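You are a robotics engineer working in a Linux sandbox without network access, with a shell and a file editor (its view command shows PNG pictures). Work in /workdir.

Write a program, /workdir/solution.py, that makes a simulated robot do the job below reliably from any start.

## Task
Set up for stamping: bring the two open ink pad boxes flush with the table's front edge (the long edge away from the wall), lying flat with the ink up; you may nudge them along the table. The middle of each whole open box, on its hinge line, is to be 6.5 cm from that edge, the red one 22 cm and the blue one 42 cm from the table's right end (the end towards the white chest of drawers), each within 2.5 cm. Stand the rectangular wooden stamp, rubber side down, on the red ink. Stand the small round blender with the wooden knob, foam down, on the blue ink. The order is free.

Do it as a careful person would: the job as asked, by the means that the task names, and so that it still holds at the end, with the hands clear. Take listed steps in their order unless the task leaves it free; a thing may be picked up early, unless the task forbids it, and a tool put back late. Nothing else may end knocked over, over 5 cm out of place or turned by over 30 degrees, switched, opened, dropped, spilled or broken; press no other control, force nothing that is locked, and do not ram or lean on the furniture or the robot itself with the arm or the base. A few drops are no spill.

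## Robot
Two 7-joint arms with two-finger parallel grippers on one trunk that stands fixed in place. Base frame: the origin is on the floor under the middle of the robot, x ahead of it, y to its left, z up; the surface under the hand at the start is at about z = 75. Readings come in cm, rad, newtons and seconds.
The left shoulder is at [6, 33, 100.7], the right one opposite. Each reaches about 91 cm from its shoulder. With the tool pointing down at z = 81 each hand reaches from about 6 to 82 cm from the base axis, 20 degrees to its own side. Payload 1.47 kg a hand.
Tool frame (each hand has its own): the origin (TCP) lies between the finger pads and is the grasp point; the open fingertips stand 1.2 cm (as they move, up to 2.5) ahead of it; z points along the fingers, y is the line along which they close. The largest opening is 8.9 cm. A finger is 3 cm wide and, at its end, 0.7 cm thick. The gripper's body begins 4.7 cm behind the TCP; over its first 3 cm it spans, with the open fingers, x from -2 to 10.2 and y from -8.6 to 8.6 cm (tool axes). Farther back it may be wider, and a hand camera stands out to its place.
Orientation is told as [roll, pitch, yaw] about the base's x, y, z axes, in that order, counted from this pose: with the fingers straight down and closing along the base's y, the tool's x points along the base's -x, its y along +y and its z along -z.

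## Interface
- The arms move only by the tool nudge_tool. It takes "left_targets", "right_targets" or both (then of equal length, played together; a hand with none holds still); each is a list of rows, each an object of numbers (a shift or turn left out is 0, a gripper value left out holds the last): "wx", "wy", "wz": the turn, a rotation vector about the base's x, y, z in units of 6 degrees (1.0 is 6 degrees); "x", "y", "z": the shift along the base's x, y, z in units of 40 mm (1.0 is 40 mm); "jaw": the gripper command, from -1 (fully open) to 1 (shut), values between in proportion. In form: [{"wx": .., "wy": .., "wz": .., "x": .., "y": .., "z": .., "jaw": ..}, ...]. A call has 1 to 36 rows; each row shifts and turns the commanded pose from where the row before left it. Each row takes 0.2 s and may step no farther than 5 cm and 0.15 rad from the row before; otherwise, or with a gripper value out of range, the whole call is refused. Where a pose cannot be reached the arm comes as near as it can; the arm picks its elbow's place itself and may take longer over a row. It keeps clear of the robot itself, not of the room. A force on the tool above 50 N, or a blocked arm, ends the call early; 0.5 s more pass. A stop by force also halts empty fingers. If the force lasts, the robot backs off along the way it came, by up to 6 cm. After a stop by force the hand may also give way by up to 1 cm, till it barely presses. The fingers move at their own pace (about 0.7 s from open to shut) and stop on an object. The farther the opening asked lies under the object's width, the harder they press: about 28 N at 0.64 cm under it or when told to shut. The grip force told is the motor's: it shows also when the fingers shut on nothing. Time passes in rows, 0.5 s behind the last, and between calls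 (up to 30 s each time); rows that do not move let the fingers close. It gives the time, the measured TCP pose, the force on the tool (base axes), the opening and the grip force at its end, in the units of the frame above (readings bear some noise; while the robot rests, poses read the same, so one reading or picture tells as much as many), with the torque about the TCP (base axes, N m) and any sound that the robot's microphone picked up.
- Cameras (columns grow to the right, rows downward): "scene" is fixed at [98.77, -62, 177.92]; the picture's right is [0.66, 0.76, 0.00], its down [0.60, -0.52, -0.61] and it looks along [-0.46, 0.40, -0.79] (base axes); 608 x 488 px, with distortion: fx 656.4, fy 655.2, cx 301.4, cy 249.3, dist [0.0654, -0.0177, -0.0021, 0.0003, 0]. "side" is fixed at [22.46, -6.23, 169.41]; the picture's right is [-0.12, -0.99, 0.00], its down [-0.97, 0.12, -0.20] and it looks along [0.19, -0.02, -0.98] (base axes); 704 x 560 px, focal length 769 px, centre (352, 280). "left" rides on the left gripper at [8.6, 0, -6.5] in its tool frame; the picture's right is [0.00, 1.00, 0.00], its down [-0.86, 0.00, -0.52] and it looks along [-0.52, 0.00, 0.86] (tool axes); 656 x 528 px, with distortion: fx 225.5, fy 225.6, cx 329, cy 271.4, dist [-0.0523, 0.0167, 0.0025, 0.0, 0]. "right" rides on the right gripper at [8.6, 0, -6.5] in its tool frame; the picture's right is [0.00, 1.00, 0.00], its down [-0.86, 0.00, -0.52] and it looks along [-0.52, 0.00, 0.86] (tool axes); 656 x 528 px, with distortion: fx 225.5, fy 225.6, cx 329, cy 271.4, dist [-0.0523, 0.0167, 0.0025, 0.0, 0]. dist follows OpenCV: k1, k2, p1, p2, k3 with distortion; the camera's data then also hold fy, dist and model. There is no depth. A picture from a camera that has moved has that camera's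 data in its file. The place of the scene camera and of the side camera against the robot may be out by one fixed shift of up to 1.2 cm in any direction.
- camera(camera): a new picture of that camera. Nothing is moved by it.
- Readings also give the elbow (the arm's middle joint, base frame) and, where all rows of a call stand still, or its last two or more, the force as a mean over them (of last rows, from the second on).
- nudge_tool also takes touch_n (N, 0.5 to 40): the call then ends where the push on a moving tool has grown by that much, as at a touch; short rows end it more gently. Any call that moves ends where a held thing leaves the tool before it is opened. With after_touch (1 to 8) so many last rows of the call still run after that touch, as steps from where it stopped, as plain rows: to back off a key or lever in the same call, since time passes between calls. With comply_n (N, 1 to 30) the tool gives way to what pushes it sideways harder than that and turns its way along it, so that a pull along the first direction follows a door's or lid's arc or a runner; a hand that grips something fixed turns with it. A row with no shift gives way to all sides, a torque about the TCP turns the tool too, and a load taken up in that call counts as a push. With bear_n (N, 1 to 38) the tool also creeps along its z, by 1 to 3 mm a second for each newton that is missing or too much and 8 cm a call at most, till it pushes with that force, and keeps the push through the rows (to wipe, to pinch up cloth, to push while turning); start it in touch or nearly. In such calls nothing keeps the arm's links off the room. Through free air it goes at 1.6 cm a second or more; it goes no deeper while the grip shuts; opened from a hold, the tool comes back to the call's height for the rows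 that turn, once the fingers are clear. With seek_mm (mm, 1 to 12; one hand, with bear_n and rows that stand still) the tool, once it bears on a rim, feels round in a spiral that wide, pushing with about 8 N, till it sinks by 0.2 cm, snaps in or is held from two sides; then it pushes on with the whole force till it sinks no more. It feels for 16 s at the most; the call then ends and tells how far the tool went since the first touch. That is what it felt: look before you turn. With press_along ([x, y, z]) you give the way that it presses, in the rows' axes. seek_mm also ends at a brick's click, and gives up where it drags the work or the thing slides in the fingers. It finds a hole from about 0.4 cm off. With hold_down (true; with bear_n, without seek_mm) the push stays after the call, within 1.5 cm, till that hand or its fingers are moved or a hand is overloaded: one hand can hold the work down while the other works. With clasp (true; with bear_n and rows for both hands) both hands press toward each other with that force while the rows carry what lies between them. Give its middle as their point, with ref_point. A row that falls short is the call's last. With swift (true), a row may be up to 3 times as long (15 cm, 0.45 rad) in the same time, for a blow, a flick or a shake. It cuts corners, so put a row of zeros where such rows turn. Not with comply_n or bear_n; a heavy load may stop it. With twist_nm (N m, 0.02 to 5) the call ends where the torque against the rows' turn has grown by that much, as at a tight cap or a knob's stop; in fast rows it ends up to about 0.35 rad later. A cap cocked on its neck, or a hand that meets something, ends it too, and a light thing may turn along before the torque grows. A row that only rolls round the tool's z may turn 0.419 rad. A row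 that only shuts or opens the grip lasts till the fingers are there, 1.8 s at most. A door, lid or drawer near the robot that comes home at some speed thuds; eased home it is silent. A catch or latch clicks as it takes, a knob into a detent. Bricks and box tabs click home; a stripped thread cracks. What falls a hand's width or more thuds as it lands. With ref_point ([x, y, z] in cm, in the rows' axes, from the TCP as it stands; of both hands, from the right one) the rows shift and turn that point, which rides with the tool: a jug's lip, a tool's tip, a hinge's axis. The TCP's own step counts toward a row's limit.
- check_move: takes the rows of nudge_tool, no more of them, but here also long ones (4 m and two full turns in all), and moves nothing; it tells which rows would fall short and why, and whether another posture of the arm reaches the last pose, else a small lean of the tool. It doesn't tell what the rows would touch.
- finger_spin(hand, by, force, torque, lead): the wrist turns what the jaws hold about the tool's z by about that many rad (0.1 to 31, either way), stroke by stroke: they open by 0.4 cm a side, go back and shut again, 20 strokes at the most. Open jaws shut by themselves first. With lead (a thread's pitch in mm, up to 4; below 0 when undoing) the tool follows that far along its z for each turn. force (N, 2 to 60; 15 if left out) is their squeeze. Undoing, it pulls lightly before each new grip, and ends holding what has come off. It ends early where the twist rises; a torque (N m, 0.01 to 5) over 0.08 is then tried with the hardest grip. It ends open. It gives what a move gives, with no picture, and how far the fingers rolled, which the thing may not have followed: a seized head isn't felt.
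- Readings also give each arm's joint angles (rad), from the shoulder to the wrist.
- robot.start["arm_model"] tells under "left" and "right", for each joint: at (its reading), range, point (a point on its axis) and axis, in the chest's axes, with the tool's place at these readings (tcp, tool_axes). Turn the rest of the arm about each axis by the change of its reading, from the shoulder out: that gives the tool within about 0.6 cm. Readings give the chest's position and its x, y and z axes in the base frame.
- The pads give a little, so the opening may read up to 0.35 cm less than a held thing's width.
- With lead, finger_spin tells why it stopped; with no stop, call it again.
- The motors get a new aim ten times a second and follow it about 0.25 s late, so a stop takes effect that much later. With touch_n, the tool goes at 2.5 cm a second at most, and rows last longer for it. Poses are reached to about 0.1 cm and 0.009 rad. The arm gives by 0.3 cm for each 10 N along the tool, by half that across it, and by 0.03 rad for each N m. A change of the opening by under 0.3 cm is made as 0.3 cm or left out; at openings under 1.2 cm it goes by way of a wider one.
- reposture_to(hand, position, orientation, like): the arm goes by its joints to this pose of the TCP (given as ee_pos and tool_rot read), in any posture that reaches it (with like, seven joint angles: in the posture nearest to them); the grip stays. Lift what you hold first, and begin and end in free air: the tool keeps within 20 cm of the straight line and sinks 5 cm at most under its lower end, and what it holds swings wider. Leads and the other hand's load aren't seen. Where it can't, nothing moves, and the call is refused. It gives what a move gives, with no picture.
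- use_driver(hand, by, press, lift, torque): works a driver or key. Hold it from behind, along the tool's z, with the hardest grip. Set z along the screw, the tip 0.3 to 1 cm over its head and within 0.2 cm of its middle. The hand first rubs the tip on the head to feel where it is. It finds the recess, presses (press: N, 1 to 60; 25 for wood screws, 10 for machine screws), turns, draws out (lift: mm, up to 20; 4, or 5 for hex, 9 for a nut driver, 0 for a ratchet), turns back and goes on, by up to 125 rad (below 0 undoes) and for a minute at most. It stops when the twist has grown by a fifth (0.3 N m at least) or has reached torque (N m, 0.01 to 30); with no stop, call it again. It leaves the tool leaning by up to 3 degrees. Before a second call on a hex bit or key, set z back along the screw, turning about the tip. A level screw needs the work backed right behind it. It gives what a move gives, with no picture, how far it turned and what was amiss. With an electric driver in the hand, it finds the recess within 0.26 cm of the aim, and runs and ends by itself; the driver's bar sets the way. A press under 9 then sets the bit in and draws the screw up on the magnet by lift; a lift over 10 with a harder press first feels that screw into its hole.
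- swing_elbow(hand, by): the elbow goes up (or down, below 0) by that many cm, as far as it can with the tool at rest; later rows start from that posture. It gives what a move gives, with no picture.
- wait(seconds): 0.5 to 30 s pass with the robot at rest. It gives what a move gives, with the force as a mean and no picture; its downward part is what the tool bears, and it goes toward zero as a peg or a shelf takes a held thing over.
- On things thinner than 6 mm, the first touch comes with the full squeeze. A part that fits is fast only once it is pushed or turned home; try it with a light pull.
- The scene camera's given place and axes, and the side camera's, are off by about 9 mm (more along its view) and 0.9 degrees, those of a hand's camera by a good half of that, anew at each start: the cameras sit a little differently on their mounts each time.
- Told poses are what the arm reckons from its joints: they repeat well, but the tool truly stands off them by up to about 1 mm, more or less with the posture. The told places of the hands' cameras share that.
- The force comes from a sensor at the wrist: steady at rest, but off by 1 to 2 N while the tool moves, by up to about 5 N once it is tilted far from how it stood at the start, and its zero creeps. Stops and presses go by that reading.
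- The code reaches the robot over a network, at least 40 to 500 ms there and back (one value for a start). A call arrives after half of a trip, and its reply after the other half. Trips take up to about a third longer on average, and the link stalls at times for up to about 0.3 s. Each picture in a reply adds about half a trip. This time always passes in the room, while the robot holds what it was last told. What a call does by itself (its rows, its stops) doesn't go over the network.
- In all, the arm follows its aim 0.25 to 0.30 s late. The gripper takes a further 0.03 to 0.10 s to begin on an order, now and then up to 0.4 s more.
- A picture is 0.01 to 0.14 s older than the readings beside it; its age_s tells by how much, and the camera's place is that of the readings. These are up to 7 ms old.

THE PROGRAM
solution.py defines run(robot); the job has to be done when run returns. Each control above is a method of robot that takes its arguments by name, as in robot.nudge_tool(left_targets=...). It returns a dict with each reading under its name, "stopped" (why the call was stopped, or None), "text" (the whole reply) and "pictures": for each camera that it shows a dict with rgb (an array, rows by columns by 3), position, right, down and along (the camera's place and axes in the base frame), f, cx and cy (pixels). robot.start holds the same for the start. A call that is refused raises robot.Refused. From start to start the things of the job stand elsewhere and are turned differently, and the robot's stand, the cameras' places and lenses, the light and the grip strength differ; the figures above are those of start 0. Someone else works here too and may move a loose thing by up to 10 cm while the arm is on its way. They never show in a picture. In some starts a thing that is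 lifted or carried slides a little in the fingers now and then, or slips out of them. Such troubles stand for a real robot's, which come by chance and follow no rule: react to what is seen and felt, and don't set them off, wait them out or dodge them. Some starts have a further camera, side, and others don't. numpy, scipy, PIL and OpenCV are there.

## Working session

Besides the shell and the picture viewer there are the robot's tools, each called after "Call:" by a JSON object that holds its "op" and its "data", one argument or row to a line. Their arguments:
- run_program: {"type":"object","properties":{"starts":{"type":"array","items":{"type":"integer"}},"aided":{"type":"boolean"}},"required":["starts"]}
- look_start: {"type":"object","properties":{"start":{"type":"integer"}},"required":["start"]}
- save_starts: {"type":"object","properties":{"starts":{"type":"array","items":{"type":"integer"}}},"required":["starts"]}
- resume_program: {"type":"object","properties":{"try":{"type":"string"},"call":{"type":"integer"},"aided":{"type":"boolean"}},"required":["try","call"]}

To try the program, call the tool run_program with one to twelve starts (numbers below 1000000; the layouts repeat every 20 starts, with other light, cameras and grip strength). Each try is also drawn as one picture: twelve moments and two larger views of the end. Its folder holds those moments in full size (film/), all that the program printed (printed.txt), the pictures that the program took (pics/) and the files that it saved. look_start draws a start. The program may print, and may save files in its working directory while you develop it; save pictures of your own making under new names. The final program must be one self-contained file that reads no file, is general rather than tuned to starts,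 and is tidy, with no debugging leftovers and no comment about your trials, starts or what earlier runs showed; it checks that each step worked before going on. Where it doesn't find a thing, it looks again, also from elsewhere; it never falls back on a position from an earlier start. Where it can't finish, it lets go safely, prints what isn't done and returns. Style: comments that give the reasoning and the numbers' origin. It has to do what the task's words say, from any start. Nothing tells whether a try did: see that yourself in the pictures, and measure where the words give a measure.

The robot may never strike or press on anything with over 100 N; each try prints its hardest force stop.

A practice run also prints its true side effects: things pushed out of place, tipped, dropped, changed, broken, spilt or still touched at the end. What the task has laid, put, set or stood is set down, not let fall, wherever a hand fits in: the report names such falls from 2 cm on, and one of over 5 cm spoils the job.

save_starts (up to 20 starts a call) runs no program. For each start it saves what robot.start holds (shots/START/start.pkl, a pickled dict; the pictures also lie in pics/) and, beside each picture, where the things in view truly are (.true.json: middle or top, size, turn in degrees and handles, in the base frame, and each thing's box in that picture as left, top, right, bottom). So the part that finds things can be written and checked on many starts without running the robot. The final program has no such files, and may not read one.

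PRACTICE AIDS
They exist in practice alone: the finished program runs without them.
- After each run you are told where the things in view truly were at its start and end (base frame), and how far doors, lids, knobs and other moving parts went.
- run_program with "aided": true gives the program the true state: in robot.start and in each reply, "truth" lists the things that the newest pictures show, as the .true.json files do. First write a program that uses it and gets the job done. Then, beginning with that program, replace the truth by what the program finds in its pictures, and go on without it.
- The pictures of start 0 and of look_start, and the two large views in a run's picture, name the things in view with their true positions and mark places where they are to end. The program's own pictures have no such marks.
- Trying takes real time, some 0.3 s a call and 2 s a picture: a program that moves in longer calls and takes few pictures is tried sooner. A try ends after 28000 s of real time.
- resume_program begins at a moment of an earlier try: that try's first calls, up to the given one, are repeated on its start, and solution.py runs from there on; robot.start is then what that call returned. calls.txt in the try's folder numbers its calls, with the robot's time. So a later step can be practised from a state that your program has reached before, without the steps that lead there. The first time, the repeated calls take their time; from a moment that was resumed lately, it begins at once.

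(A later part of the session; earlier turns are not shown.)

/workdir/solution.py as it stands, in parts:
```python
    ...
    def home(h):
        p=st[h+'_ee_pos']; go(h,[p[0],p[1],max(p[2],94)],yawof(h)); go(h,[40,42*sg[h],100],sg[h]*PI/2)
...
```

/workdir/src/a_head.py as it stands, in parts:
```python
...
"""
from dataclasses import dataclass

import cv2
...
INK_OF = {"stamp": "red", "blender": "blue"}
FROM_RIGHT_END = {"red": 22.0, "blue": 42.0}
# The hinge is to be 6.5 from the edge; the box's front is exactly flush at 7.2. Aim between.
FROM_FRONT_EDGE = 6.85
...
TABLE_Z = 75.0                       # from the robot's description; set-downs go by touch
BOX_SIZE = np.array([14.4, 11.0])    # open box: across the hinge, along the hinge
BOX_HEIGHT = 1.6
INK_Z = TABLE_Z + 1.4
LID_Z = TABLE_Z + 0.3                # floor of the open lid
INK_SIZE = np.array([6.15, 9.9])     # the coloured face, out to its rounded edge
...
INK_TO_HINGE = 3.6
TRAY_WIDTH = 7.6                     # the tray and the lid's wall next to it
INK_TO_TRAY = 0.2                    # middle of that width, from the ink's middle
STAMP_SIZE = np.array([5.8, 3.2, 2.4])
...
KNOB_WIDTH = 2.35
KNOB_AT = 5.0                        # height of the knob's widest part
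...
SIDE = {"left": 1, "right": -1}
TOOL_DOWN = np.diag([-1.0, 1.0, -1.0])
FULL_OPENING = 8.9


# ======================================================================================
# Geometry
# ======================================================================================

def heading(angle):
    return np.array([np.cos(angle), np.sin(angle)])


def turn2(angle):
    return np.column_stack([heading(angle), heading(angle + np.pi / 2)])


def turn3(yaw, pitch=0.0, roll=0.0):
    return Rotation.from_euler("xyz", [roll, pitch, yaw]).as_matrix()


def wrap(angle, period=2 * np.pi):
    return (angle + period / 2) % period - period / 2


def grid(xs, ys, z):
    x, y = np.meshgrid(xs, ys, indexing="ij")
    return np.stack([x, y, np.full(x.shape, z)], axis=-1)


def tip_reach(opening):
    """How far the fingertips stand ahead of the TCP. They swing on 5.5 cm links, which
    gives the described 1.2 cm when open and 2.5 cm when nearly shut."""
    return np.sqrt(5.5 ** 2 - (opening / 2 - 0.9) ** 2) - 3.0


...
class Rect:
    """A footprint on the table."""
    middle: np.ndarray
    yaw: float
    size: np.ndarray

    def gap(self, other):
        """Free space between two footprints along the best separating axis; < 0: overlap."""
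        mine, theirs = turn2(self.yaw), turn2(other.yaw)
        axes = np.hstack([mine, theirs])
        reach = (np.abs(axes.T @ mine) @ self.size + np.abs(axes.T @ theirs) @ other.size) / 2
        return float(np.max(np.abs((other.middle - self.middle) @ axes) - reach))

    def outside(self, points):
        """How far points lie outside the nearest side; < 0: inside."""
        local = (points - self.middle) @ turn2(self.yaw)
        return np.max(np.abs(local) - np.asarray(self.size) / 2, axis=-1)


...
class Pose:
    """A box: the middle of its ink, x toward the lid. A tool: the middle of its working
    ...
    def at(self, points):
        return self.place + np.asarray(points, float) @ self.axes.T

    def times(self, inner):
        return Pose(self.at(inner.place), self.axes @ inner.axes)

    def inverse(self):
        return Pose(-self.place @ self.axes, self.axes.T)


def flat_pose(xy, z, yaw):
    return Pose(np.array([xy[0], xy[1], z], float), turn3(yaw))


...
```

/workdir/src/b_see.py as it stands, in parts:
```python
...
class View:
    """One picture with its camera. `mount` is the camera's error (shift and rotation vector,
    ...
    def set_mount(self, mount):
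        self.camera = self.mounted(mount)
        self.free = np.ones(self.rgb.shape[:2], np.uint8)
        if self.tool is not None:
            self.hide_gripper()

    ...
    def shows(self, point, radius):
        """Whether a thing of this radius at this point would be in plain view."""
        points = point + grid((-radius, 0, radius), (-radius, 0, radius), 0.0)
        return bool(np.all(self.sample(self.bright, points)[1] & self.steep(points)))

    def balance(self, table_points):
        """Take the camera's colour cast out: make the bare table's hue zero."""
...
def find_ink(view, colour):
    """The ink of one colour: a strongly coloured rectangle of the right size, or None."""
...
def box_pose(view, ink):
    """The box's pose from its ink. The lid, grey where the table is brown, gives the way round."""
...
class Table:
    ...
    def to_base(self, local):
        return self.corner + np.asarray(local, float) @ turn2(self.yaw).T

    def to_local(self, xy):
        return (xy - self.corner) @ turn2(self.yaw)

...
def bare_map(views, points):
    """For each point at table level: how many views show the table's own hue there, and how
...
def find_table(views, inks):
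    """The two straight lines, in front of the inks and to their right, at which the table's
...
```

```bash
cd /workdir; python3 - <<'EOF'
s=open('src/a_head.py').read()
s=s.replace('''        return float(np.max(np.abs((other.middle - self.middle) @ axes) - reach))''','''        return np.max(np.abs((other.middle - self.middle) @ axes) - reach, axis=-1)''')
s=s.replace('''    """A footprint on the table."""''','''    """A footprint on the table. `middle` may hold many places, to try them all at once."""''')
s=s.replace('''from dataclasses import dataclass
''','''from collections import Counter
from dataclasses import dataclass
''')
s=s.replace('''# The hinge is to be 6.5''','''THINGS = ("red", "blue", "stamp", "blender")
HAND_FOR = {"red": "right", "stamp": "right", "blue": "left", "blender": "left"}
# The hinge is to be 6.5''')
s=s.replace('''BOX_HEIGHT = 1.6
''','''RIM_Z = TABLE_Z + 1.6
''')
s=s.replace('''FULL_OPENING = 8.9
''','''FULL_OPENING = 8.9
BODY_BEHIND = 4.7                    # from the TCP to the gripper's body
SQUEEZE = 0.8                        # asked this far under a width, the grip is at full force
WRIST_RANGE = (0.45, 5.0)            # yaw toward the arm's own side, clear of its joint limits

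# ---- Heights of the work ----
TRAVEL_Z = 90.0                      # the fingertips pass 5 cm over the tallest thing
LOOK_Z = 94.0                        # the hand camera shows some 25 cm all round
# A carried tool's underside: it still clears the rim after sliding 1.5 cm in the fingers,
# and if it slips out it falls too little to come to harm.
CARRY_Z = RIM_Z + 1.7
''')
open('src/a_head.py','w').write(s)
EOF
cat > src/c_scene.py <<'EOF'

# ======================================================================================
# What lies where, and where there is room
# ======================================================================================

STAMP_CORNERS = np.array([(x, y, z) for x in (-0.5, 0.5) for y in (-0.5, 0.5)
                          for z in (0, 1)]) * STAMP_SIZE
TOOL_POINTS = {"stamp": STAMP_CORNERS, "blender": np.vstack(BLENDER_PARTS)}


def footprint(name, pose):
    """A thing's rectangle seen from above, and the height of its top."""
    if name not in INK_OF:
        return Rect(pose.at((INK_TO_HINGE, 0, 0))[:2], pose.yaw, BOX_SIZE), RIM_Z
    points = pose.at(TOOL_POINTS[name])
    middle, size, degrees = cv2.minAreaRect(points[:, :2].astype(np.float32))
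    return Rect(np.array(middle), np.radians(degrees), np.array(size)), points[:, 2].max()


def hand_footprints(xy, z, yaw, opening, level):
    """The parts of a downward hand that reach below a level. The fingers are 3 cm wide and
    thicken from 0.7 cm at the tip toward the body, which spans 12.2 x 17.2 cm."""
    behind, tip = level - z, tip_reach(opening)
    if behind < -tip:
        return []
    thick = np.interp(behind, (-tip, 2.5, BODY_BEHIND), (0.7, 4.0, 8.6 - opening / 2))
    aside = heading(yaw + np.pi / 2) * (opening + thick) / 2
    parts = [Rect(xy + side * aside, yaw, (3.0, thick)) for side in (-1, 1)]
    if behind > BODY_BEHIND:
        parts.append(Rect(xy - 4.1 * heading(yaw), yaw, (12.2, 17.2)))
    return parts


@dataclass
class Grasp:
    """Where a hand takes a thing: the TCP, the hand's yaw, the width between the fingers
    when they hold, and their opening on the way in and out."""
    place: np.ndarray
    yaw: float
    width: float
    opening: float

    def moved(self, before, after):
        """The same hold on the thing once that has gone from one pose to another."""
        return Grasp(after.times(before.inverse()).at(self.place),
                     self.yaw + wrap(after.yaw - before.yaw), self.width, self.opening)


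def in_wrist_range(hand, yaw):
    return WRIST_RANGE[0] <= SIDE[hand] * yaw <= WRIST_RANGE[1]


def wrist_yaws(hand, yaw, period):
    """All yaws, a period apart from this one, that the wrist can take."""
    yaws = wrap(yaw, period) + period * np.arange(-8, 9)
    return [option for option in yaws if in_wrist_range(hand, option)]


def grasp_options(name, pose):
    """Ways to take a thing, as (drawback, Grasp); 0 is the way that suits it best."""
    hand = HAND_FOR[name]
    if name == "stamp":
        # Deep, so that it can slide a little and still be held. Close beside a box the
        # fingers open less, or stay above the rim.
        width, period = STAMP_SIZE[1], np.pi
        deep = pose.place[2] + 0.5 + tip_reach(width)
        ways = [(0, deep, width + 2.4), (0.5, deep, width + 1.3),
                (1.5, max(deep, RIM_Z + 0.35 + tip_reach(width + 2.4)), width + 2.4)]
        xy, yaw = pose.xy, pose.yaw
    elif name == "blender":
        width, period = KNOB_WIDTH, np.pi / 4
        ways = [(0, pose.place[2] + KNOB_AT - 0.2, width + 3.2)]
        xy, yaw = pose.xy, 0.0
    else:
        # The back fingertip stays 0.6 cm over the lid's floor, 0.7 cm below the rim.
        width, period = TRAY_WIDTH, np.pi
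        ways = [(0, LID_Z + 0.6 + tip_reach(FULL_OPENING) + 0.1, FULL_OPENING)]
        xy, yaw = pose.at((INK_TO_TRAY, 0, 0))[:2], pose.yaw + np.pi / 2
    # A quarter turn to its own side is the arm's easiest posture.
    return [(drawback + 0.1 * abs(SIDE[hand] * option - np.pi / 2),
             Grasp(np.append(xy, z), option, width, opening))
            for drawback, z, opening in ways for option in wrist_yaws(hand, yaw, period)]


class Scene:
    """The table, and each thing's pose as it was last seen."""

    def __init__(self):
        self.table = None
        self.poses = {}
        self.doubted = set(THINGS)    # not seen yet, or not seen where they should have been
        self.last_view = None

    # ---- Seeing ----

    def bare_points(self):
        """Points at table level that mostly show the bare top: the strip along the front
        edge, or, while that isn't known, the boxes' surroundings."""
        boxes = [footprint(name, self.poses[name])[0] for name in FROM_RIGHT_END]
        if self.table:
            points = grid(np.arange(1, 26, 0.5), np.arange(1, 80, 0.5), TABLE_Z).reshape(-1, 3)
            points[:, :2] = self.table.to_base(points[:, :2])
        else:
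            around = grid(np.arange(-14, 5, 0.5), np.arange(-14, 14, 0.5), TABLE_Z).reshape(-1, 3)
            points = np.vstack([around + (*box.middle, 0) for box in boxes])
        return points[np.min([box.outside(points[:, :2]) for box in boxes], axis=0) > 1.3][None]

    def support(self, xy_on_ink, xy_on_table):
        """The level that a tool stands on, from where it would be at the two heights."""
        for colour in FROM_RIGHT_END:
            box = self.poses[colour]
            if Rect(box.xy, box.yaw, INK_SIZE + 1).outside(xy_on_ink) < 0:
                return INK_Z
            if footprint(colour, box)[0].outside(xy_on_table) < 0:
                return LID_Z
        return TABLE_Z

    def take_in(self, view, held=None):
        """Update the poses from a picture; returns the names of the things found in it."""
        balanced, found = view.balance(self.bare_points()), {}
        for colour in FROM_RIGHT_END:
            ink = find_ink(view, colour)
            if ink:
                found[colour] = self.poses[colour] = box_pose(view, ink.rect)
        for name, find in (("stamp", find_stamp), ("blender", find_blender)):
            sight = balanced and name != held and find(view, self.table, self.support)
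            if sight:
                found[name] = self.poses[name] = sight[1]
        for name, pose in self.poses.items():
            if name in found:
                self.doubted.discard(name)
            elif name != held and view.shows(pose.at((0, 0, 1)), 3.5 if name in INK_OF else 6):
                self.doubted.add(name)
        self.last_view = view
        return set(found)

    # ---- Judging ----

    def box_goal(self, colour):
        xy = self.table.to_base((FROM_FRONT_EDGE - INK_TO_HINGE, FROM_RIGHT_END[colour]))
        return flat_pose(xy, INK_Z, self.table.yaw)

    def box_error(self, colour):
        """How far the hinge's middle is from its place (cm), and the box from square (rad)."""
        box, goal = self.poses[colour], self.box_goal(colour)
        hinge = (INK_TO_HINGE, 0, 0)
        return np.linalg.norm(box.at(hinge) - goal.at(hinge)), abs(wrap(box.yaw - goal.yaw))

    def is_done(self, name):
        """The task allows 2.5 cm, and the pictures are good to about 0.5. An empty box is
        cheap to correct, so it is held to less than one with its tool on it."""
        if name not in self.poses:
            return False
        if name in INK_OF:
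            tool, box = self.poses[name], self.poses[INK_OF[name]]
            sole = tool.at(TOOL_POINTS[name][TOOL_POINTS[name][:, 2] < 1])
            return (tool.lean < 0.1 and np.linalg.norm(tool.xy - box.xy) < 1.3
                    and Rect(box.xy, box.yaw, INK_SIZE).outside(sole[:, :2]).max() < 0)
        loaded = any(self.is_done(tool) for tool, colour in INK_OF.items() if colour == name)
        off, askew = self.box_error(name)
        return off < (1.6 if loaded else 0.9) and askew < (0.12 if loaded else 0.06)

    # ---- Planning ----

    def obstacles(self, *leave_out):
        return [footprint(name, pose) for name, pose in self.poses.items() if name not in leave_out]

    def room(self, name, grasp):
        """The least gap between the open hand at this grasp and any other thing."""
        return min((part.gap(rect) for rect, top in self.obstacles(name)
                    for part in hand_footprints(grasp.place[:2], grasp.place[2], grasp.yaw,
                                                grasp.opening, top + 0.3)), default=np.inf)

    def way(self, name, start, end, leave_out=()):
        """A level way with one bend for the hand that holds a thing, from one Grasp to another.
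        Returns the bend, as a Grasp, or None if every such way is blocked."""
        pose, z = self.poses[name], start.place[2]
        load, _ = footprint(name, pose)
        first, last = (self.table.to_local(grasp.place[:2]) for grasp in (start, end))
        low, high = np.minimum(first, last), np.maximum(first, last)
        # A box goes no farther back than it is, for the paper things behind it, nor
        # farther forward than flush. A tool may swing wider, but stays over the table.
        xs = np.linspace(low[0], high[0] + 10 * (name in INK_OF), 15)
        ys = np.linspace(max(low[1] - 14, 3), high[1] + 14, 31)
        bends = np.vstack([(first + last) / 2, grid(xs, ys, 0)[..., :2].reshape(-1, 2)])
        lengths = np.linalg.norm(bends - first, axis=1) + np.linalg.norm(bends - last, axis=1)
        underside = CARRY_Z - 1.5 if name in INK_OF else TABLE_Z
        obstacles = self.obstacles(name, *leave_out)
        gaps = np.full((41, len(bends)), np.inf)
        for gap, share in zip(gaps, np.linspace(0, 1, len(gaps))):
            xy = self.table.to_base(bends + ((first if share < 0.5 else last) - bends) * abs(2 * share - 1))
            turned = (end.yaw - start.yaw) * share
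            middle = xy + turn2(turned) @ (load.middle - start.place[:2])
            for rect, top in obstacles:
                parts = hand_footprints(xy, z, start.yaw + turned, start.opening, top + 0.3)
                if top > underside:
                    parts.append(Rect(middle, load.yaw + turned, load.size))
                for part in parts:
                    np.minimum(gap, part.gap(rect), out=gap)
        # 0.6 cm covers two sightings' errors; what is nearer already must not get nearer.
        free = gaps.min(axis=0) > np.clip(gaps[0, 0] - 0.1, 0, 0.6)
        if not free.any():
            return None
        costs = lengths + 20 * np.maximum(2.5 - gaps, 0).mean(axis=0)
        bend = bends[np.argmin(np.where(free, costs.round(3), np.inf))]
        return Grasp(np.append(self.table.to_base(bend), z), (start.yaw + end.yaw) / 2,
                     start.width, start.opening)

    def box_way(self, colour, grasp, leave_out=()):
        """The bend and the end of a box's slide to its place, or None."""
        end = grasp.moved(self.poses[colour], self.box_goal(colour))
        bend = self.way(colour, grasp, end, leave_out)
        return (bend, end) if bend and in_wrist_range(HAND_FOR[colour], end.yaw) else None

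    def grasps(self, name, leave_out=()):
        """The grasps worth trying, best first; for a box, those from which it can be slid."""
        options = [(drawback + 5 * max(0.6 - self.room(name, grasp), 0), grasp)
                   for drawback, grasp in grasp_options(name, self.poses[name])
                   if name in INK_OF or self.box_way(name, grasp, leave_out)]
        return [grasp for _, grasp in sorted(options, key=lambda option: option[0])]

    def free_spot(self, tool):
        """The nearest bare place in the table's front strip that no box has to pass."""
        spots = self.table.to_base(grid(np.arange(5, 23), np.arange(5, 70), 0)[..., :2].reshape(-1, 2))
        taken = [rect for rect, _ in self.obstacles(tool)]
        for colour in FROM_RIGHT_END:
            now, goal = (footprint(colour, pose)[0] for pose in (self.poses[colour], self.box_goal(colour)))
            taken += [Rect(middle, goal.yaw, BOX_SIZE) for middle in np.linspace(now.middle, goal.middle, 5)]
        # 7 cm leaves room for the tool (3 cm) and for the fingers beside it or beside the box.
        crowded = np.maximum(7 - np.min([rect.outside(spots) for rect in taken], axis=0), 0)
        around = grid((-3, 0, 3), (-3, 0, 3), TABLE_Z).reshape(-1, 3)
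        bare, seen = bare_map([self.last_view], np.pad(spots, ((0, 0), (0, 1)))[:, None] + around)
        costs = (np.linalg.norm(spots - self.poses[tool].xy, axis=1) + 30 * crowded
                 + 30 * (seen - bare).mean(axis=1))
        return spots[np.argmin(costs)]

EOF
cat > src/d_job.py <<'EOF'

# ======================================================================================
# Arms
# ======================================================================================

class Setback(Exception):
    """A step did not work. The hand lets go, and the job is looked at anew."""


class Arm:
    """One arm. Its hand's angles are (yaw, pitch, roll). The yaw counts on past half a turn
    toward the arm's own side, since that is the way in which the wrist has room."""
    SETTLE = [{"x": 0.0}] * 2    # still rows, as the arm follows its aim 0.3 s late

    def __init__(self, robot, hand):
        self.robot, self.hand, self.side = robot, hand, SIDE[hand]
        self.mount = np.zeros(6)
        self.home = np.array([40.0, 42.0 * self.side, 102.0])    # out of the other arm's way
        self.read(robot.start)

    def read(self, reply):
        roll, pitch, yaw = reply[f"{self.hand}_tool_rot"]
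        self.angles = np.array([self.side * (self.side * yaw % (2 * np.pi)), pitch, roll])
        self.place = np.array(reply[f"{self.hand}_ee_pos"], float)
        self.opening = reply[f"{self.hand}_gripper_width"]

    @property
    def pose(self):
        return Pose(self.place, turn3(*self.angles) @ TOOL_DOWN)

    def view(self):
        picture = self.robot.camera(camera=self.hand)["pictures"][self.hand]
        return View(picture, self.mount, self.pose, self.opening)

    def play(self, rows, **options):
        reply = self.robot.nudge_tool(**{f"{self.hand}_targets": rows + self.SETTLE}, **options)
        self.read(reply)
        return reply["stopped"]

    def set_opening(self, width):
        self.play([{"jaw": float(np.clip(1 - 2 * width / FULL_OPENING, -1, 1))}])

    def move(self, place, angles, step, touch=None):
        """Go straight to a pose in rows of `step` cm; returns why it was stopped, or None."""
        shift, turn = place - self.place, angles - self.angles
        count = int(np.ceil(max(np.linalg.norm(shift) / step, np.abs(turn).sum() / 0.14, 1)))
        turns = Rotation.from_euler("ZYX", np.linspace(self.angles, angles, count + 1))
        spins = np.degrees((turns[1:] * turns[:-1].inv()).as_rotvec()) / 6
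        rows = [dict(zip(("x", "y", "z", "wx", "wy", "wz"), map(float, (*shift / count / 4, *spin))))
                for spin in spins]
        most = 36 - len(self.SETTLE)
        for first in range(0, count, most):
            stopped = self.play(rows[first:first + most], **({"touch_n": touch} if touch else {}))
            if stopped:
                return stopped
        return None

    def go(self, place, yaw, step=4.0, touch=None):
        """Move the hand, pointing down, and make sure that it got there."""
        place, angles = np.array(place, float), np.array([yaw, 0.0, 0.0])
        for _ in range(2):
            stopped = self.move(place, angles, step, touch)
            if stopped:
                raise Setback(f"the {self.hand} hand was stopped: {stopped}")
            if np.linalg.norm(place - self.place) < 0.3 and np.abs(angles - self.angles).max() < 0.04:
                return
        raise Setback(f"the {self.hand} hand can't reach {place.round()}")

    def rise(self):
        """Straight up, slowly while the fingers may be beside something."""
        for z, step in ((TRAVEL_Z - 5, 1.5), (TRAVEL_Z, 4.0)):
            if self.place[2] < z - 2.5:
                self.move(np.append(self.place[:2], z), self.angles, step)

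    def travel(self, xy, z, yaw):
        self.rise()
        self.go((*xy, z), yaw)

    def go_home(self):
        if np.linalg.norm(self.place - self.home) > 3:
            self.travel(self.home[:2], self.home[2], self.side * np.pi / 2)

    def take_posture(self):
        """Home with the elbow up and the wrist's last joint placed for WRIST_RANGE."""
        self.read(self.robot.reposture_to(
            hand=self.hand, position=self.home.tolist(), orientation=[0, 0, self.side * np.pi / 2],
            like=[-0.25, -0.35, 0.0, 2.25, 0.0, 1.25, -1.8]))

    def lower_to_touch(self, expected_z):
        """Lower a held tool, at 0.4 cm a second, until it stands. 2.5 N is just above the
        sensor's error in motion, so a touch that comes early is felt for a second time."""
        goal, touched_at = np.append(self.place[:2], expected_z - 1.0), np.inf
        for _ in range(4):
            if not self.move(goal, self.angles, 0.08, touch=2.5):
                return False
            if self.place[2] < expected_z + 0.3 or self.place[2] > touched_at - 0.2:
                return True
            touched_at = self.place[2]
        return False


# ======================================================================================
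# The job
# ======================================================================================

class Job:
    TRIES = 7    # for each thing

    def __init__(self, robot):
        self.robot = robot
        self.arms = {hand: Arm(robot, hand) for hand in SIDE}
        self.scene = Scene()
        self.held = None            # (name, Grasp) while a tool is in a hand
        self.tries = Counter()
        self.misses = Counter()     # grasps that failed since the thing last moved

    def arm(self, hand):
        """This arm, once the other is out of its way."""
        for other in self.arms.values():
            if other.hand != hand:
                other.go_home()
        return self.arms[hand]

    def look(self, arm):
        return self.scene.take_in(arm.view(), self.held and self.held[0])

    def look_at(self, hand, xy, turn=np.pi, z=LOOK_Z):
        """The camera sits 8.6 cm to the side and looks past the fingers. With the hand drawn
        back by 4 cm, the place shows between the two."""
        arm = self.arm(hand)
        yaw = arm.side * turn
        arm.travel(xy + 4 * heading(yaw), z, yaw)
        return arm

    # ---- Survey ----

    def rough_views(self):
        """The start's pictures; after them, as long as they are asked for, new ones."""
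        yield from map(View, self.robot.start["pictures"].values())
        for x in (50, 65):
            for hand in SIDE:
                for y in (8, 30):
                    yield self.look_at(hand, np.array([x, y * SIDE[hand]]), z=102).view()

    def find_inks(self):
        inks = {}
        for view in self.rough_views():
            for colour in FROM_RIGHT_END:
                ink = colour not in inks and find_ink(view, colour)
                if ink:
                    inks[colour] = flat_pose(ink.rect.middle, INK_Z, ink.rect.yaw)
            if len(inks) == 2:
                return inks
        raise Setback("an ink box is nowhere to be seen")

    def calibrate_cameras(self, lift):
        """Each hand looks at its ink from three sides and heights; returns those pictures."""
        scene, views, sightings, marks = self.scene, [], [], {}
        for own in FROM_RIGHT_END:
            arm = self.arm(HAND_FOR[own])
            for z, turn in ((98, 0.5), (94, 1.0), (88, 1.5)):
                arm.travel(scene.poses[own].xy, z + lift, arm.side * turn * np.pi)
                view = arm.view()
                views.append((arm.hand, view))
                for colour in FROM_RIGHT_END:
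                    ink = find_ink(view, colour)
                    if not ink:
                        continue
                    # Uncalibrated sightings differ by up to 2 cm; more, and it was moved.
                    if colour not in marks or np.linalg.norm(ink.rect.middle - scene.poses[colour].xy) > 2.5:
                        marks[colour] = len(sightings)
                    sightings.append((arm.hand, view, marks[colour], ink))
                    scene.poses[colour] = flat_pose(ink.rect.middle, INK_Z, ink.rect.yaw)
        if any(len({id(view) for by, view, _, _ in sightings if by == hand}) < 3 for hand in SIDE):
            raise Setback("too few pictures show an ink")
        mounts, misfit = calibrate(sightings)
        if misfit > 0.12:    # a sound fit leaves 0.02 to 0.06 cm
            raise Setback("the pictures disagree about the inks")
        for hand, view in views:
            self.arms[hand].mount = mounts[hand]
            view.set_mount(mounts[hand])
        return [view for _, view in views]

    def survey(self):
        scene = self.scene
        for arm in self.arms.values():
            arm.take_posture()
        scene.poses.update(self.find_inks())
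        for lift in (0, 3, 6):
            try:
                views = self.calibrate_cameras(lift)
            except Setback as setback:
                print(f"Looking again: {setback}.")
                continue
            views = [view for view in views if view.balance(scene.bare_points())]
            table = find_table(views, [scene.poses[colour].xy for colour in FROM_RIGHT_END])
            if table:
                scene.table = table
                for view in views:
                    scene.take_in(view)
                return
        raise Setback("the table's corner could not be measured")

    def search(self, name):
        """Look for a thing where it was, from three sides, then all along the table."""
        scene = self.scene
        looks = [("right" if y < 32 else "left", scene.table.to_base((x, y)), np.pi)
                 for x in (10, 24) for y in (8, 26, 44, 62)]
        if name in scene.poses:
            looks[:0] = [(HAND_FOR[name], scene.poses[name].xy, turn * np.pi) for turn in (1, 0.5, 1.5)]
        elif HAND_FOR[name] == "left":
            looks.reverse()
        for hand, xy, turn in looks:
            try:
                if name in self.look(self.look_at(hand, xy, turn)):
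                    return
            except Setback as setback:
                print(f"Looking from elsewhere: {setback}.")
        self.tries[name] += 3
        raise Setback(f"the {name} is nowhere to be seen")

    # ---- Taking hold ----

    def confirm(self, arm, name, grasp, slack, needed=True):
        """Look again on the way in. Returns the grasp, corrected by what the closer view
        shows; more than `slack` cm means that the thing was moved."""
        before = self.scene.poses[name]
        if name not in self.look(arm):
            if not needed:
                return grasp
            self.scene.doubted.add(name)
            raise Setback(f"the {name} is not where it was")
        after = self.scene.poses[name]
        if name in INK_OF:    # either way round, a tool looks the same
            after = flat_pose(after.xy, after.place[2], before.yaw + wrap(after.yaw - before.yaw, np.pi))
        if np.linalg.norm(after.place - before.place) > slack or abs(wrap(after.yaw - before.yaw)) > 0.15:
            self.misses[name] = 0
            raise Setback(f"the {name} has moved")
        return grasp.moved(before, after)

    def take(self, name):
        """Go down to a thing in stages, looking at each, and close the fingers on it."""
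        scene, arm = self.scene, self.arm(HAND_FOR[name])
        grasps = scene.grasps(name)
        grasp = grasps[self.misses[name] % min(len(grasps), 3)]
        self.misses[name] += 1
        arm.travel(grasp.place[:2], TRAVEL_Z + 1, grasp.yaw)
        arm.set_opening(FULL_OPENING)
        grasp = self.confirm(arm, name, grasp, 1.5)
        top = footprint(name, scene.poses[name])[1]
        arm.go((*grasp.place[:2], top + 3.5), grasp.yaw, step=2.0)
        grasp = self.confirm(arm, name, grasp, 1.0)
        if name not in INK_OF and not scene.box_way(name, grasp):
            raise Setback(f"something has got into the way of the {name} box")
        arm.set_opening(grasp.opening)
        arm.go((*grasp.place[:2], top + 3.3), grasp.yaw)
        arm.go(grasp.place, grasp.yaw, step=0.3, touch=4)
        self.confirm(arm, name, grasp, 0.8, needed=False)
        arm.set_opening(grasp.width - SQUEEZE)
        if abs(arm.opening - grasp.width) > 0.45:    # the pads give by up to 0.35
            raise Setback(f"the fingers closed to {arm.opening:.1f} cm on the {name}")
        self.misses[name] = 0
        return arm, grasp

    def release(self, arm, opening):
        arm.set_opening(opening)
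        self.held = None
        arm.rise()
        arm.set_opening(FULL_OPENING)

    # ---- Boxes ----

    def slide_box(self, colour):
        scene = self.scene
        arm, grasp = self.take(colour)
        way = scene.box_way(colour, grasp)
        if not way:
            raise Setback(f"something has got into the way of the {colour} box")
        for point in way:
            arm.go(point.place, point.yaw, step=0.5, touch=10)    # sliding takes about 1 N
        # It may have shifted in the fingers; that is put right before they open.
        if colour in self.look(arm) and 0.4 < scene.box_error(colour)[0] < 3:
            point = way[-1].moved(scene.poses[colour], scene.box_goal(colour))
            arm.go(point.place, point.yaw, step=0.5, touch=10)
        self.release(arm, FULL_OPENING)
        self.check(arm, colour)

    def check(self, arm, name):
        if name not in self.look(arm):
            self.scene.doubted.add(name)

    # ---- Tools ----

    def pick_up(self, tool):
        arm, grasp = self.take(tool)
        self.held = (tool, grasp)
        pose = self.scene.poses[tool]
        self.carry_to(arm, flat_pose(pose.xy, CARRY_Z, pose.yaw), plan=False)
        return arm

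    def carry_to(self, arm, pose, plan=True):
        """Bring the held tool to a pose, around what stands in the way."""
        tool, start = self.held
        end = start.moved(self.scene.poses[tool], pose)
        bend = plan and self.scene.way(tool, start, end)
        if plan and not bend:
            raise Setback(f"there is no way to carry the {tool}")
        for point in (bend, end) if plan else (end,):
            arm.go(point.place, point.yaw, step=1.5)
            if arm.opening < start.width - 0.5:
                raise Setback(f"the {tool} slipped out")
        self.held, self.scene.poses[tool] = (tool, end), pose

    def set_down(self, arm, z):
        tool, grasp = self.held
        pose = self.scene.poses[tool]
        if not arm.lower_to_touch(grasp.place[2] - (CARRY_Z - z)):
            print(f"No touch was felt under the {tool}.")
        self.scene.poses[tool] = flat_pose(pose.xy, z, pose.yaw)
        self.release(arm, grasp.opening)
        self.check(arm, tool)

    def over_ink(self, tool):
        """The held tool's pose over the middle of its ink, the stamp's length along the ink's."""
        box, pose = self.scene.poses[INK_OF[tool]], self.scene.poses[tool]
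        yaw = self.held[1].yaw
        goal = min(wrist_yaws(HAND_FOR[tool], box.yaw + np.pi / 2, np.pi), key=lambda y: abs(y - yaw))
        return flat_pose(box.xy, CARRY_Z, pose.yaw + goal - yaw)

    def stand_on_ink(self, tool):
        colour = INK_OF[tool]
        arm = self.pick_up(tool)
        for _ in range(3):
            self.carry_to(arm, self.over_ink(tool))
            self.look(arm)
            if not self.scene.is_done(colour):
                raise Setback(f"the {colour} box has left its place")
            if np.linalg.norm(self.scene.poses[colour].xy - self.scene.poses[tool].xy) < 0.4:
                break
        self.set_down(arm, INK_Z)

    def put_aside(self, tool):
        arm = self.arms[HAND_FOR[tool]] if self.held else self.pick_up(tool)
        self.carry_to(arm, flat_pose(self.scene.free_spot(tool), CARRY_Z, self.scene.poses[tool].yaw))
        self.set_down(arm, TABLE_Z)

    # ---- The whole ----

    def let_go(self):
        """After a setback: stand a held tool on the table, open the fingers, lift the hands."""
        if self.held:
            tool, grasp = self.held
            arm = self.arms[HAND_FOR[tool]]
            self.scene.doubted.add(tool)
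            if arm.opening > grasp.width - 0.5:
                try:
                    self.put_aside(tool)
                except (Setback, self.robot.Refused):
                    arm.lower_to_touch(grasp.place[2] - (CARRY_Z - TABLE_Z))
                    self.release(arm, grasp.opening)
            else:
                self.scene.poses[tool] = flat_pose(arm.place, TABLE_Z, 0)
            self.held = None
        for arm in self.arms.values():
            if arm.place[2] < TRAVEL_Z - 3:
                self.release(arm, arm.opening + 1.8)

    def next_step(self):
        """The next thing to do, as (method, name), or None. Boxes come first: the hand that
        slides one needs the room where its tool is to stand."""
        scene = self.scene
        names = [name for name in THINGS if self.tries[name] < self.TRIES]
        for name in names:
            if name in scene.doubted:
                return self.search, name
        boxes = [name for name in names if name not in INK_OF and not scene.is_done(name)]
        tools = [name for name in names if name in INK_OF]
        for colour in boxes:
            if scene.grasps(colour):
                return self.slide_box, colour
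        for in_the_way in [[tool] for tool in tools] + [tools]:
            if in_the_way and any(scene.grasps(colour, in_the_way) for colour in boxes):
                return self.put_aside, in_the_way[0]
        for tool in tools:
            if scene.is_done(INK_OF[tool]) and not scene.is_done(tool):
                return self.stand_on_ink, tool
        return None

    def inspect(self):
        """See every thing once more, since a later step may have disturbed an earlier one."""
        self.scene.doubted |= set(THINGS)
        for colour in reversed(FROM_RIGHT_END):
            self.look(self.look_at(HAND_FOR[colour], self.scene.poses[colour].xy))

    def work(self):
        self.survey()
        inspected = False
        for _ in range(60):
            step = self.next_step()
            if step is None and inspected:
                return
            try:
                if step is None:
                    inspected = True
                    self.inspect()
                    continue
                method, name = step
                if method != self.search:
                    inspected = False
                    self.tries[name] += 1
                method(name)
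            except (Setback, self.robot.Refused) as setback:
                print(f"Trying again: {setback}.")
                self.let_go()

    def left_undone(self):
        wording = {name: f"the {name} box is not flush at its place" for name in FROM_RIGHT_END}
        wording.update({tool: f"the {tool} does not stand on the {colour} ink"
                        for tool, colour in INK_OF.items()})
        return [wording[name] for name in THINGS
                if name in self.scene.doubted or not self.scene.is_done(name)]


def run(robot):
    job = Job(robot)
    try:
        job.work()
    except (Setback, robot.Refused) as setback:
        print(f"Giving up: {setback}.")
    try:
        job.let_go()
        for arm in job.arms.values():
            arm.go_home()
    except (Setback, robot.Refused) as setback:
        print(f"A hand stays where it is: {setback}.")
    undone = job.left_undone()
    print("Not done: " + "; ".join(undone) + "." if undone else "Done.")
EOF
cat > src/e_dev.py <<'EOF'


# ---- dev harness ----
import builtins as _b
_F = None
def _log(*a):
    global _F
    if _F is None: _F = open('dbg.txt', 'w')
    _b.print(*a, file=_F, flush=True)
def print(*a):
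    _log('>>', *a); _b.print(*a)
np.set_printoptions(precision=2, suppress=True, linewidth=200)
_N = [0]; _V = []
def _wrap(cls, name, after):
    f = getattr(cls, name)
    def g(self, *a, **k):
        r = f(self, *a, **k); after(self, r, *a, **k); return r
    setattr(cls, name, g)
def _view(self, v):
    _N[0] += 1; v.n = _N[0]
    _V.append(dict(n=v.n, hand=self.hand, mount=self.mount, place=self.place, angles=self.angles, w=self.opening))
    import pickle; pickle.dump(_V, open('views.pkl', 'wb'))
_wrap(Arm, 'view', _view)
_wrap(Scene, 'take_in', lambda s, r, v, held=None: _log(f'  view {v.n} z{v.tool.place[2]:.0f}', *[f'{n}{s.poses[n].place}/{np.degrees(s.poses[n].yaw):.0f}' + (f'/lean{np.degrees(s.poses[n].lean):.0f}' if s.poses[n].lean > .01 else '') for n in sorted(r)], 'doubt' if s.doubted else '', *s.doubted))
_wrap(Arm, 'play', lambda s, r, rows, **k: r and _log('  stop', s.hand, s.place, s.opening, r))
_wrap(Arm, 'set_opening', lambda s, r, w: abs(min(w, 8.9) - s.opening) > .2 and _log(f'  grip {w:.2f} -> {s.opening}', s.place, s.angles))
_wrap(Job, 'next_step', lambda s, r: _log('STEP', r and (r[0].__name__, r[1])))
_wrap(Job, 'survey', lambda s, r: _log('table', s.scene.table.corner, np.degrees(s.scene.table.yaw)))
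_cal = calibrate
def calibrate(s):
    r = _cal(s); _log('cal', len(s), round(r[1], 3)); return r
EOF
cat > build.sh <<'EOF'
#!/bin/bash
# build.sh [dev] [extra files]
cd /workdir
cat src/[a-d]_*.py > solution.py
if [ "$1" = dev ]; then shift; cat src/e_dev.py "$@" >> solution.py; fi
python3 -m pyflakes solution.py 2>/dev/null | head; python3 -c "import solution"; wc -l solution.py
EOF
chmod +x build.sh; ./build.sh dev
```

```text
1328 solution.py
```

Call:
{"op": "run_program", "data": {
  "starts": [31,34]
}}

```text
start 31: the program ran to its end; ended at 201 s after 101 calls; force stops 0; side effects: none; picture: runs/005_start31/film.png
truly, at the start (base frame, cm): ink pad middle [54.1, -2.0, 75.8], turned -90.0 degrees; right end of the table top [50.0, -10.0, 75.0], turned -90.0 degrees; ink pad middle [54.4, -24.5, 75.8], turned -90.0 degrees; wooden block stamp middle [49.2, -39.7, 76.2], turned 93.0 degrees; ink red top [50.8, -24.5, 76.4], turned -90.0 degrees; foam ink blender middle [46.0, 14.5, 78.0], turned 56.0 degrees; ink blue top [50.5, -2.0, 76.4], turned -90.0 degrees; bone folder middle [74.0, 2.5, 75.3], turned -6.0 degrees; kraft gift tag middle [71.0, -5.5, 75.0], turned -90.0 degrees; white gift tag middle [71.0, -23.5, 75.0], turned -90.0 degrees; cream gift tag middle [71.0, -14.5, 75.0], turned -90.0 degrees
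truly, at the end (base frame, cm): ink pad middle [43.7, -1.7, 75.8], turned -90.0 degrees; right end of the table top [50.0, -10.0, 75.0], turned -90.0 degrees; ink pad middle [43.9, -21.0, 75.8], turned -90.0 degrees; wooden block stamp middle [40.4, -20.7, 77.6], turned 90.0 degrees; ink red top [40.3, -21.0, 76.4], turned -90.0 degrees; foam ink blender middle [40.1, -1.9, 79.4], turned 56.0 degrees; ink blue top [40.1, -1.7, 76.4], turned -90.0 degrees; tea-stained ribbon middle [64.9, 45.0, 75.1], its own corners [[64.5, 82.4, 75.2], [64.5, 7.8, 75.0], [65.8, 7.8, 75.2], [65.8, 82.3, 75.3]], 100% lying open; punched card dot middle [67.5, -32.5, 75.0], turned -90.0 degrees; punched card dot middle [70.4, -30.8, 75.0], turned 30.0 degrees
Done.

start 34: the program ran to its end; ended at 585 s after 294 calls; force stops 0; side effects: stamp tipped; picture: runs/005_start34/film.png
truly, at the start (base frame, cm): ink pad middle [60.7, 2.4, 75.8], turned -90.0 degrees; right end of the table top [55.0, -5.0, 75.0], turned -90.0 degrees; ink pad middle [61.4, -10.6, 75.8], turned -90.0 degrees; wooden block stamp middle [61.0, -20.6, 76.2], turned -24.0 degrees; ink red top [57.8, -10.6, 76.4], turned -90.0 degrees; foam ink blender middle [54.5, 24.3, 78.0], turned -61.0 degrees; ink blue top [57.1, 2.4, 76.4], turned -90.0 degrees
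truly, at the end (base frame, cm): ink pad middle [48.8, 4.1, 75.8], turned -91.0 degrees; right end of the table top [55.0, -5.0, 75.0], turned -90.0 degrees; ink pad middle [48.4, -16.0, 75.8], turned -91.0 degrees; wooden block stamp middle [62.1, -17.9, 76.6], turned -26.0 degrees; ink red top [44.8, -16.0, 76.4], turned -91.0 degrees; foam ink blender middle [45.3, 4.3, 79.4], turned -66.0 degrees; ink blue top [45.2, 4.2, 76.4], turned -91.0 degrees; tea-stained ribbon middle [69.9, 50.0, 75.1], its own corners [[69.5, 87.4, 75.2], [69.5, 12.8, 75.0], [70.8, 12.8, 75.2], [70.8, 87.3, 75.3]], 100% lying open; punched card dot middle [70.0, -29.0, 75.0], turned 110.0 degrees; punched card dot middle [71.2, -31.2, 75.0], turned -10.0 degrees; punched card dot middle [73.8, -33.4, 75.0], turned 70.0 degrees; punched card dot middle [72.5, -27.5, 75.0], turned -90.0 degrees
Trying again: the right hand was stopped: stopped in row 28 (right hand): the force on the tool changed by as much as was asked; the commanded pose now lies on the row's line, as far along as the tool got.
Trying again: the red has moved.
Trying again: the right hand was stopped: stopped in row 5 (right hand): the held thing left the tool; the commanded pose is now the measured one.
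Trying again: the stamp is not where it was.
Trying again: the stamp is not where it was.
Trying again: the stamp is not where it was.
Trying again: the stamp is not where it was.
Trying again: the stamp is not where it was.
Trying again: the stamp is not where it was.
Trying again: the left hand was stopped: stopped in row 10 (left hand): the held thing left the tool; the commanded pose is now the measured one.
Not done: the stamp does not stand on the red ink.
```

```bash
cd /workdir; wc -l src/*; cut -c1-190 runs/005_start34/dbg.txt | head -75; ls runs/005_start34 runs/005_start34/pics | head -20; grep table runs/005_start31/dbg.txt
```

```text
  165 src/a_head.py
  459 src/b_see.py
  236 src/c_scene.py
  437 src/d_job.py
   31 src/e_dev.py
 1328 total
cal 12 0.031
  view 1 z98 blue[57.01  2.37 76.4 ]/-1 red[ 57.46 -10.53  76.4 ]/-1 stamp[ 60.53 -20.63  75.  ]/155 doubt blender
  view 2 z94 blender[54.84 24.27 75.  ]/0 blue[57.    2.37 76.4 ]/-1 red[ 57.48 -10.56  76.4 ]/-1 stamp[ 60.5  -20.59  75.  ]/155 
  view 3 z88 blue[57.02  2.4  76.4 ]/-1 red[ 57.47 -10.56  76.4 ]/-1 stamp[ 60.53 -20.56  75.  ]/155 
  view 4 z98 blender[54.92 24.27 75.  ]/0 blue[57.01  2.38 76.4 ]/-1 red[ 57.47 -10.55  76.4 ]/-1 
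  view 5 z94 blender[54.93 24.16 75.  ]/0 blue[57.01  2.39 76.4 ]/-1 red[ 57.47 -10.56  76.4 ]/-1 stamp[ 60.46 -20.7   75.  ]/155 
  view 6 z88 blue[57.02  2.4  76.4 ]/-1 red[ 57.47 -10.56  76.4 ]/-1 
table [ 41.02 -37.69] -1.25
STEP ('slide_box', 'red')
  view 7 z91 red[ 57.51 -10.55  76.4 ]/-1 stamp[ 60.58 -20.63  75.  ]/156 
  view 8 z80 red[ 57.62 -10.42  76.4 ]/-1 
  view 9 z77 red[ 57.64 -10.4   76.4 ]/-1 
  grip 6.80 -> 7.25 [ 57.92 -10.34  77.55] [-1.59  0.    0.01]
  stop right [ 45.25 -10.57  77.53] 7.25 stopped in row 28 (right hand): the force on the tool changed by as much as was asked; the commanded pose now lies on the row's line, as far along as
>> Trying again: the right hand was stopped: stopped in row 28 (right hand): the force on the tool changed by as much as was asked; the commanded pose now lies on the row's line, as far alon
STEP ('slide_box', 'red')
  view 10 z91 red[ 45.24 -10.43  76.4 ]/-2 stamp[ 60.61 -20.59  75.  ]/155 
>> Trying again: the red has moved.
STEP ('slide_box', 'red')
  view 11 z91 red[ 45.19 -10.63  76.4 ]/-2 
  view 12 z80 red[ 45.27 -10.59  76.4 ]/-2 
  view 13 z77 red[ 45.31 -10.56  76.4 ]/-2 
  grip 6.80 -> 7.63 [ 45.51 -10.61  77.21] [-1.61  0.    0.01]
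  view 14 z77 red[ 44.63 -15.81  76.4 ]/-2 
  view 15 z90 red[ 44.54 -15.9   76.4 ]/-2 stamp[ 60.59 -20.79  75.  ]/155 
STEP ('slide_box', 'blue')
  view 16 z91 blender[54.89 24.26 75.  ]/0 blue[56.99  2.37 76.4 ]/-1 
  view 17 z80 blue[57.01  2.32 76.4 ]/-1 
  view 18 z77 blue[57.01  2.31 76.4 ]/-1 
  grip 6.80 -> 7.6 [57.2   2.32 77.21] [1.54 0.   0.  ]
  view 19 z77 blue[45.12  4.17 76.4 ]/-2 
  view 20 z90 blender[54.77 23.97 75.  ]/0 blue[45.13  4.18 76.4 ]/-2 
STEP ('stand_on_ink', 'stamp')
  view 21 z91 red[ 44.55 -15.61  76.4 ]/-2 stamp[ 60.67 -20.53  75.  ]/155 
  view 22 z81 stamp[ 60.73 -20.58  75.  ]/155 
  view 23 z78 stamp[ 60.84 -20.69  75.  ]/155 
  grip 2.40 -> 3.19 [ 60.8  -20.55  77.99] [-3.58 -0.    0.  ]
  stop right [ 60.7  -20.61  81.28] 2.41 stopped in row 5 (right hand): the held thing left the tool; the commanded pose is now the measured one
>> Trying again: the right hand was stopped: stopped in row 5 (right hand): the held thing left the tool; the commanded pose is now the measured one.
STEP ('search', 'stamp')
  view 24 z94 blender[ 62.84 -18.32  75.  ]/0 blue[45.32  4.47 76.4 ]/-2 red[ 44.57 -15.7   76.4 ]/-2 doubt stamp
  view 25 z94 red[ 44.73 -15.65  76.4 ]/-2 doubt stamp blender
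  view 26 z94 red[ 44.56 -15.59  76.4 ]/-2 doubt stamp blender
  view 27 z94 blue[45.46  4.3  76.4 ]/-2 red[ 44.72 -15.87  76.4 ]/-2 doubt stamp blender
  view 28 z94 blue[45.21  4.16 76.4 ]/-2 red[ 44.44 -15.88  76.4 ]/-2 doubt stamp blender
  view 29 z94 blender[54.78 24.04 75.  ]/0 blue[45.12  4.25 76.4 ]/-2 red[ 44.34 -15.79  76.4 ]/-2 doubt stamp
  view 30 z94 blender[54.46 24.16 75.  ]/0 blue[44.81  4.3  76.4 ]/-2 doubt stamp
  view 31 z94 blue[45.42  4.77 76.4 ]/-2 doubt stamp
  view 32 z94 red[ 44.43 -15.54  76.4 ]/-2 doubt stamp
  view 33 z94 blender[54.85 24.3  75.  ]/0 blue[45.13  4.49 76.4 ]/-2 stamp[ 62.47 -16.14  75.  ]/153 
STEP ('stand_on_ink', 'stamp')
  view 34 z91 red[ 44.61 -15.51  76.4 ]/-2 doubt stamp
>> Trying again: the stamp is not where it was.
STEP ('search', 'stamp')
  view 35 z94 red[ 44.48 -15.63  76.4 ]/-2 doubt stamp
  view 36 z94 red[ 44.62 -15.59  76.4 ]/-2 doubt stamp
  view 37 z94 red[ 44.46 -15.51  76.4 ]/-2 doubt stamp
  view 38 z94 blue[45.52  4.33 76.4 ]/-2 red[ 44.75 -15.89  76.4 ]/-2 doubt stamp
  view 39 z94 blue[45.23  4.18 76.4 ]/-2 red[ 44.46 -15.83  76.4 ]/-2 doubt stamp
  view 40 z94 blender[54.77 23.97 75.  ]/0 blue[45.13  4.23 76.4 ]/-2 red[ 44.33 -15.81  76.4 ]/-2 doubt stamp
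  view 41 z94 blender[54.47 24.16 75.  ]/0 blue[44.8   4.28 76.4 ]/-2 doubt stamp
  view 42 z94 blue[45.42  4.7  76.4 ]/-2 doubt stamp
  view 43 z94 red[ 44.37 -15.61  76.4 ]/-2 doubt stamp
  view 44 z94 blender[54.86 24.3  75.  ]/0 blue[45.15  4.49 76.4 ]/-2 stamp[ 62.44 -16.09  75.  ]/153 
STEP ('stand_on_ink', 'stamp')
  view 45 z91 blue[45.26  4.58 76.4 ]/-2 doubt stamp
>> Trying again: the stamp is not where it was.
STEP ('search', 'stamp')
  view 46 z94 red[ 44.46 -15.66  76.4 ]/-2 doubt stamp
  view 47 z94 red[ 44.62 -15.63  76.4 ]/-2 doubt stamp
  view 48 z94 red[ 44.48 -15.55  76.4 ]/-2 doubt stamp
  view 49 z94 blue[45.51  4.23 76.4 ]/-2 red[ 44.74 -15.9   76.4 ]/-2 doubt stamp
  view 50 z94 blue[45.2   4.18 76.4 ]/-2 red[ 44.44 -15.89  76.4 ]/-2 doubt stamp
  view 51 z94 blender[54.77 24.04 75.  ]/0 blue[45.09  4.23 76.4 ]/-2 red[ 44.29 -15.87  76.4 ]/-2 doubt stamp
  view 52 z94 blender[54.46 24.15 75.  ]/0 blue[44.78  4.27 76.4 ]/-2 doubt stamp
runs/005_start34:
calls.txt
dbg.txt
film
film.png
pics
printed.txt
solution.py
views.pkl

runs/005_start34/pics:
000_left.json
000_left.png
000_right.json
000_right.png
000_scene.json
000_scene.png
000_side.json
000_side.png
005_right.json
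table [ 37.   -43.31] 0.0
```

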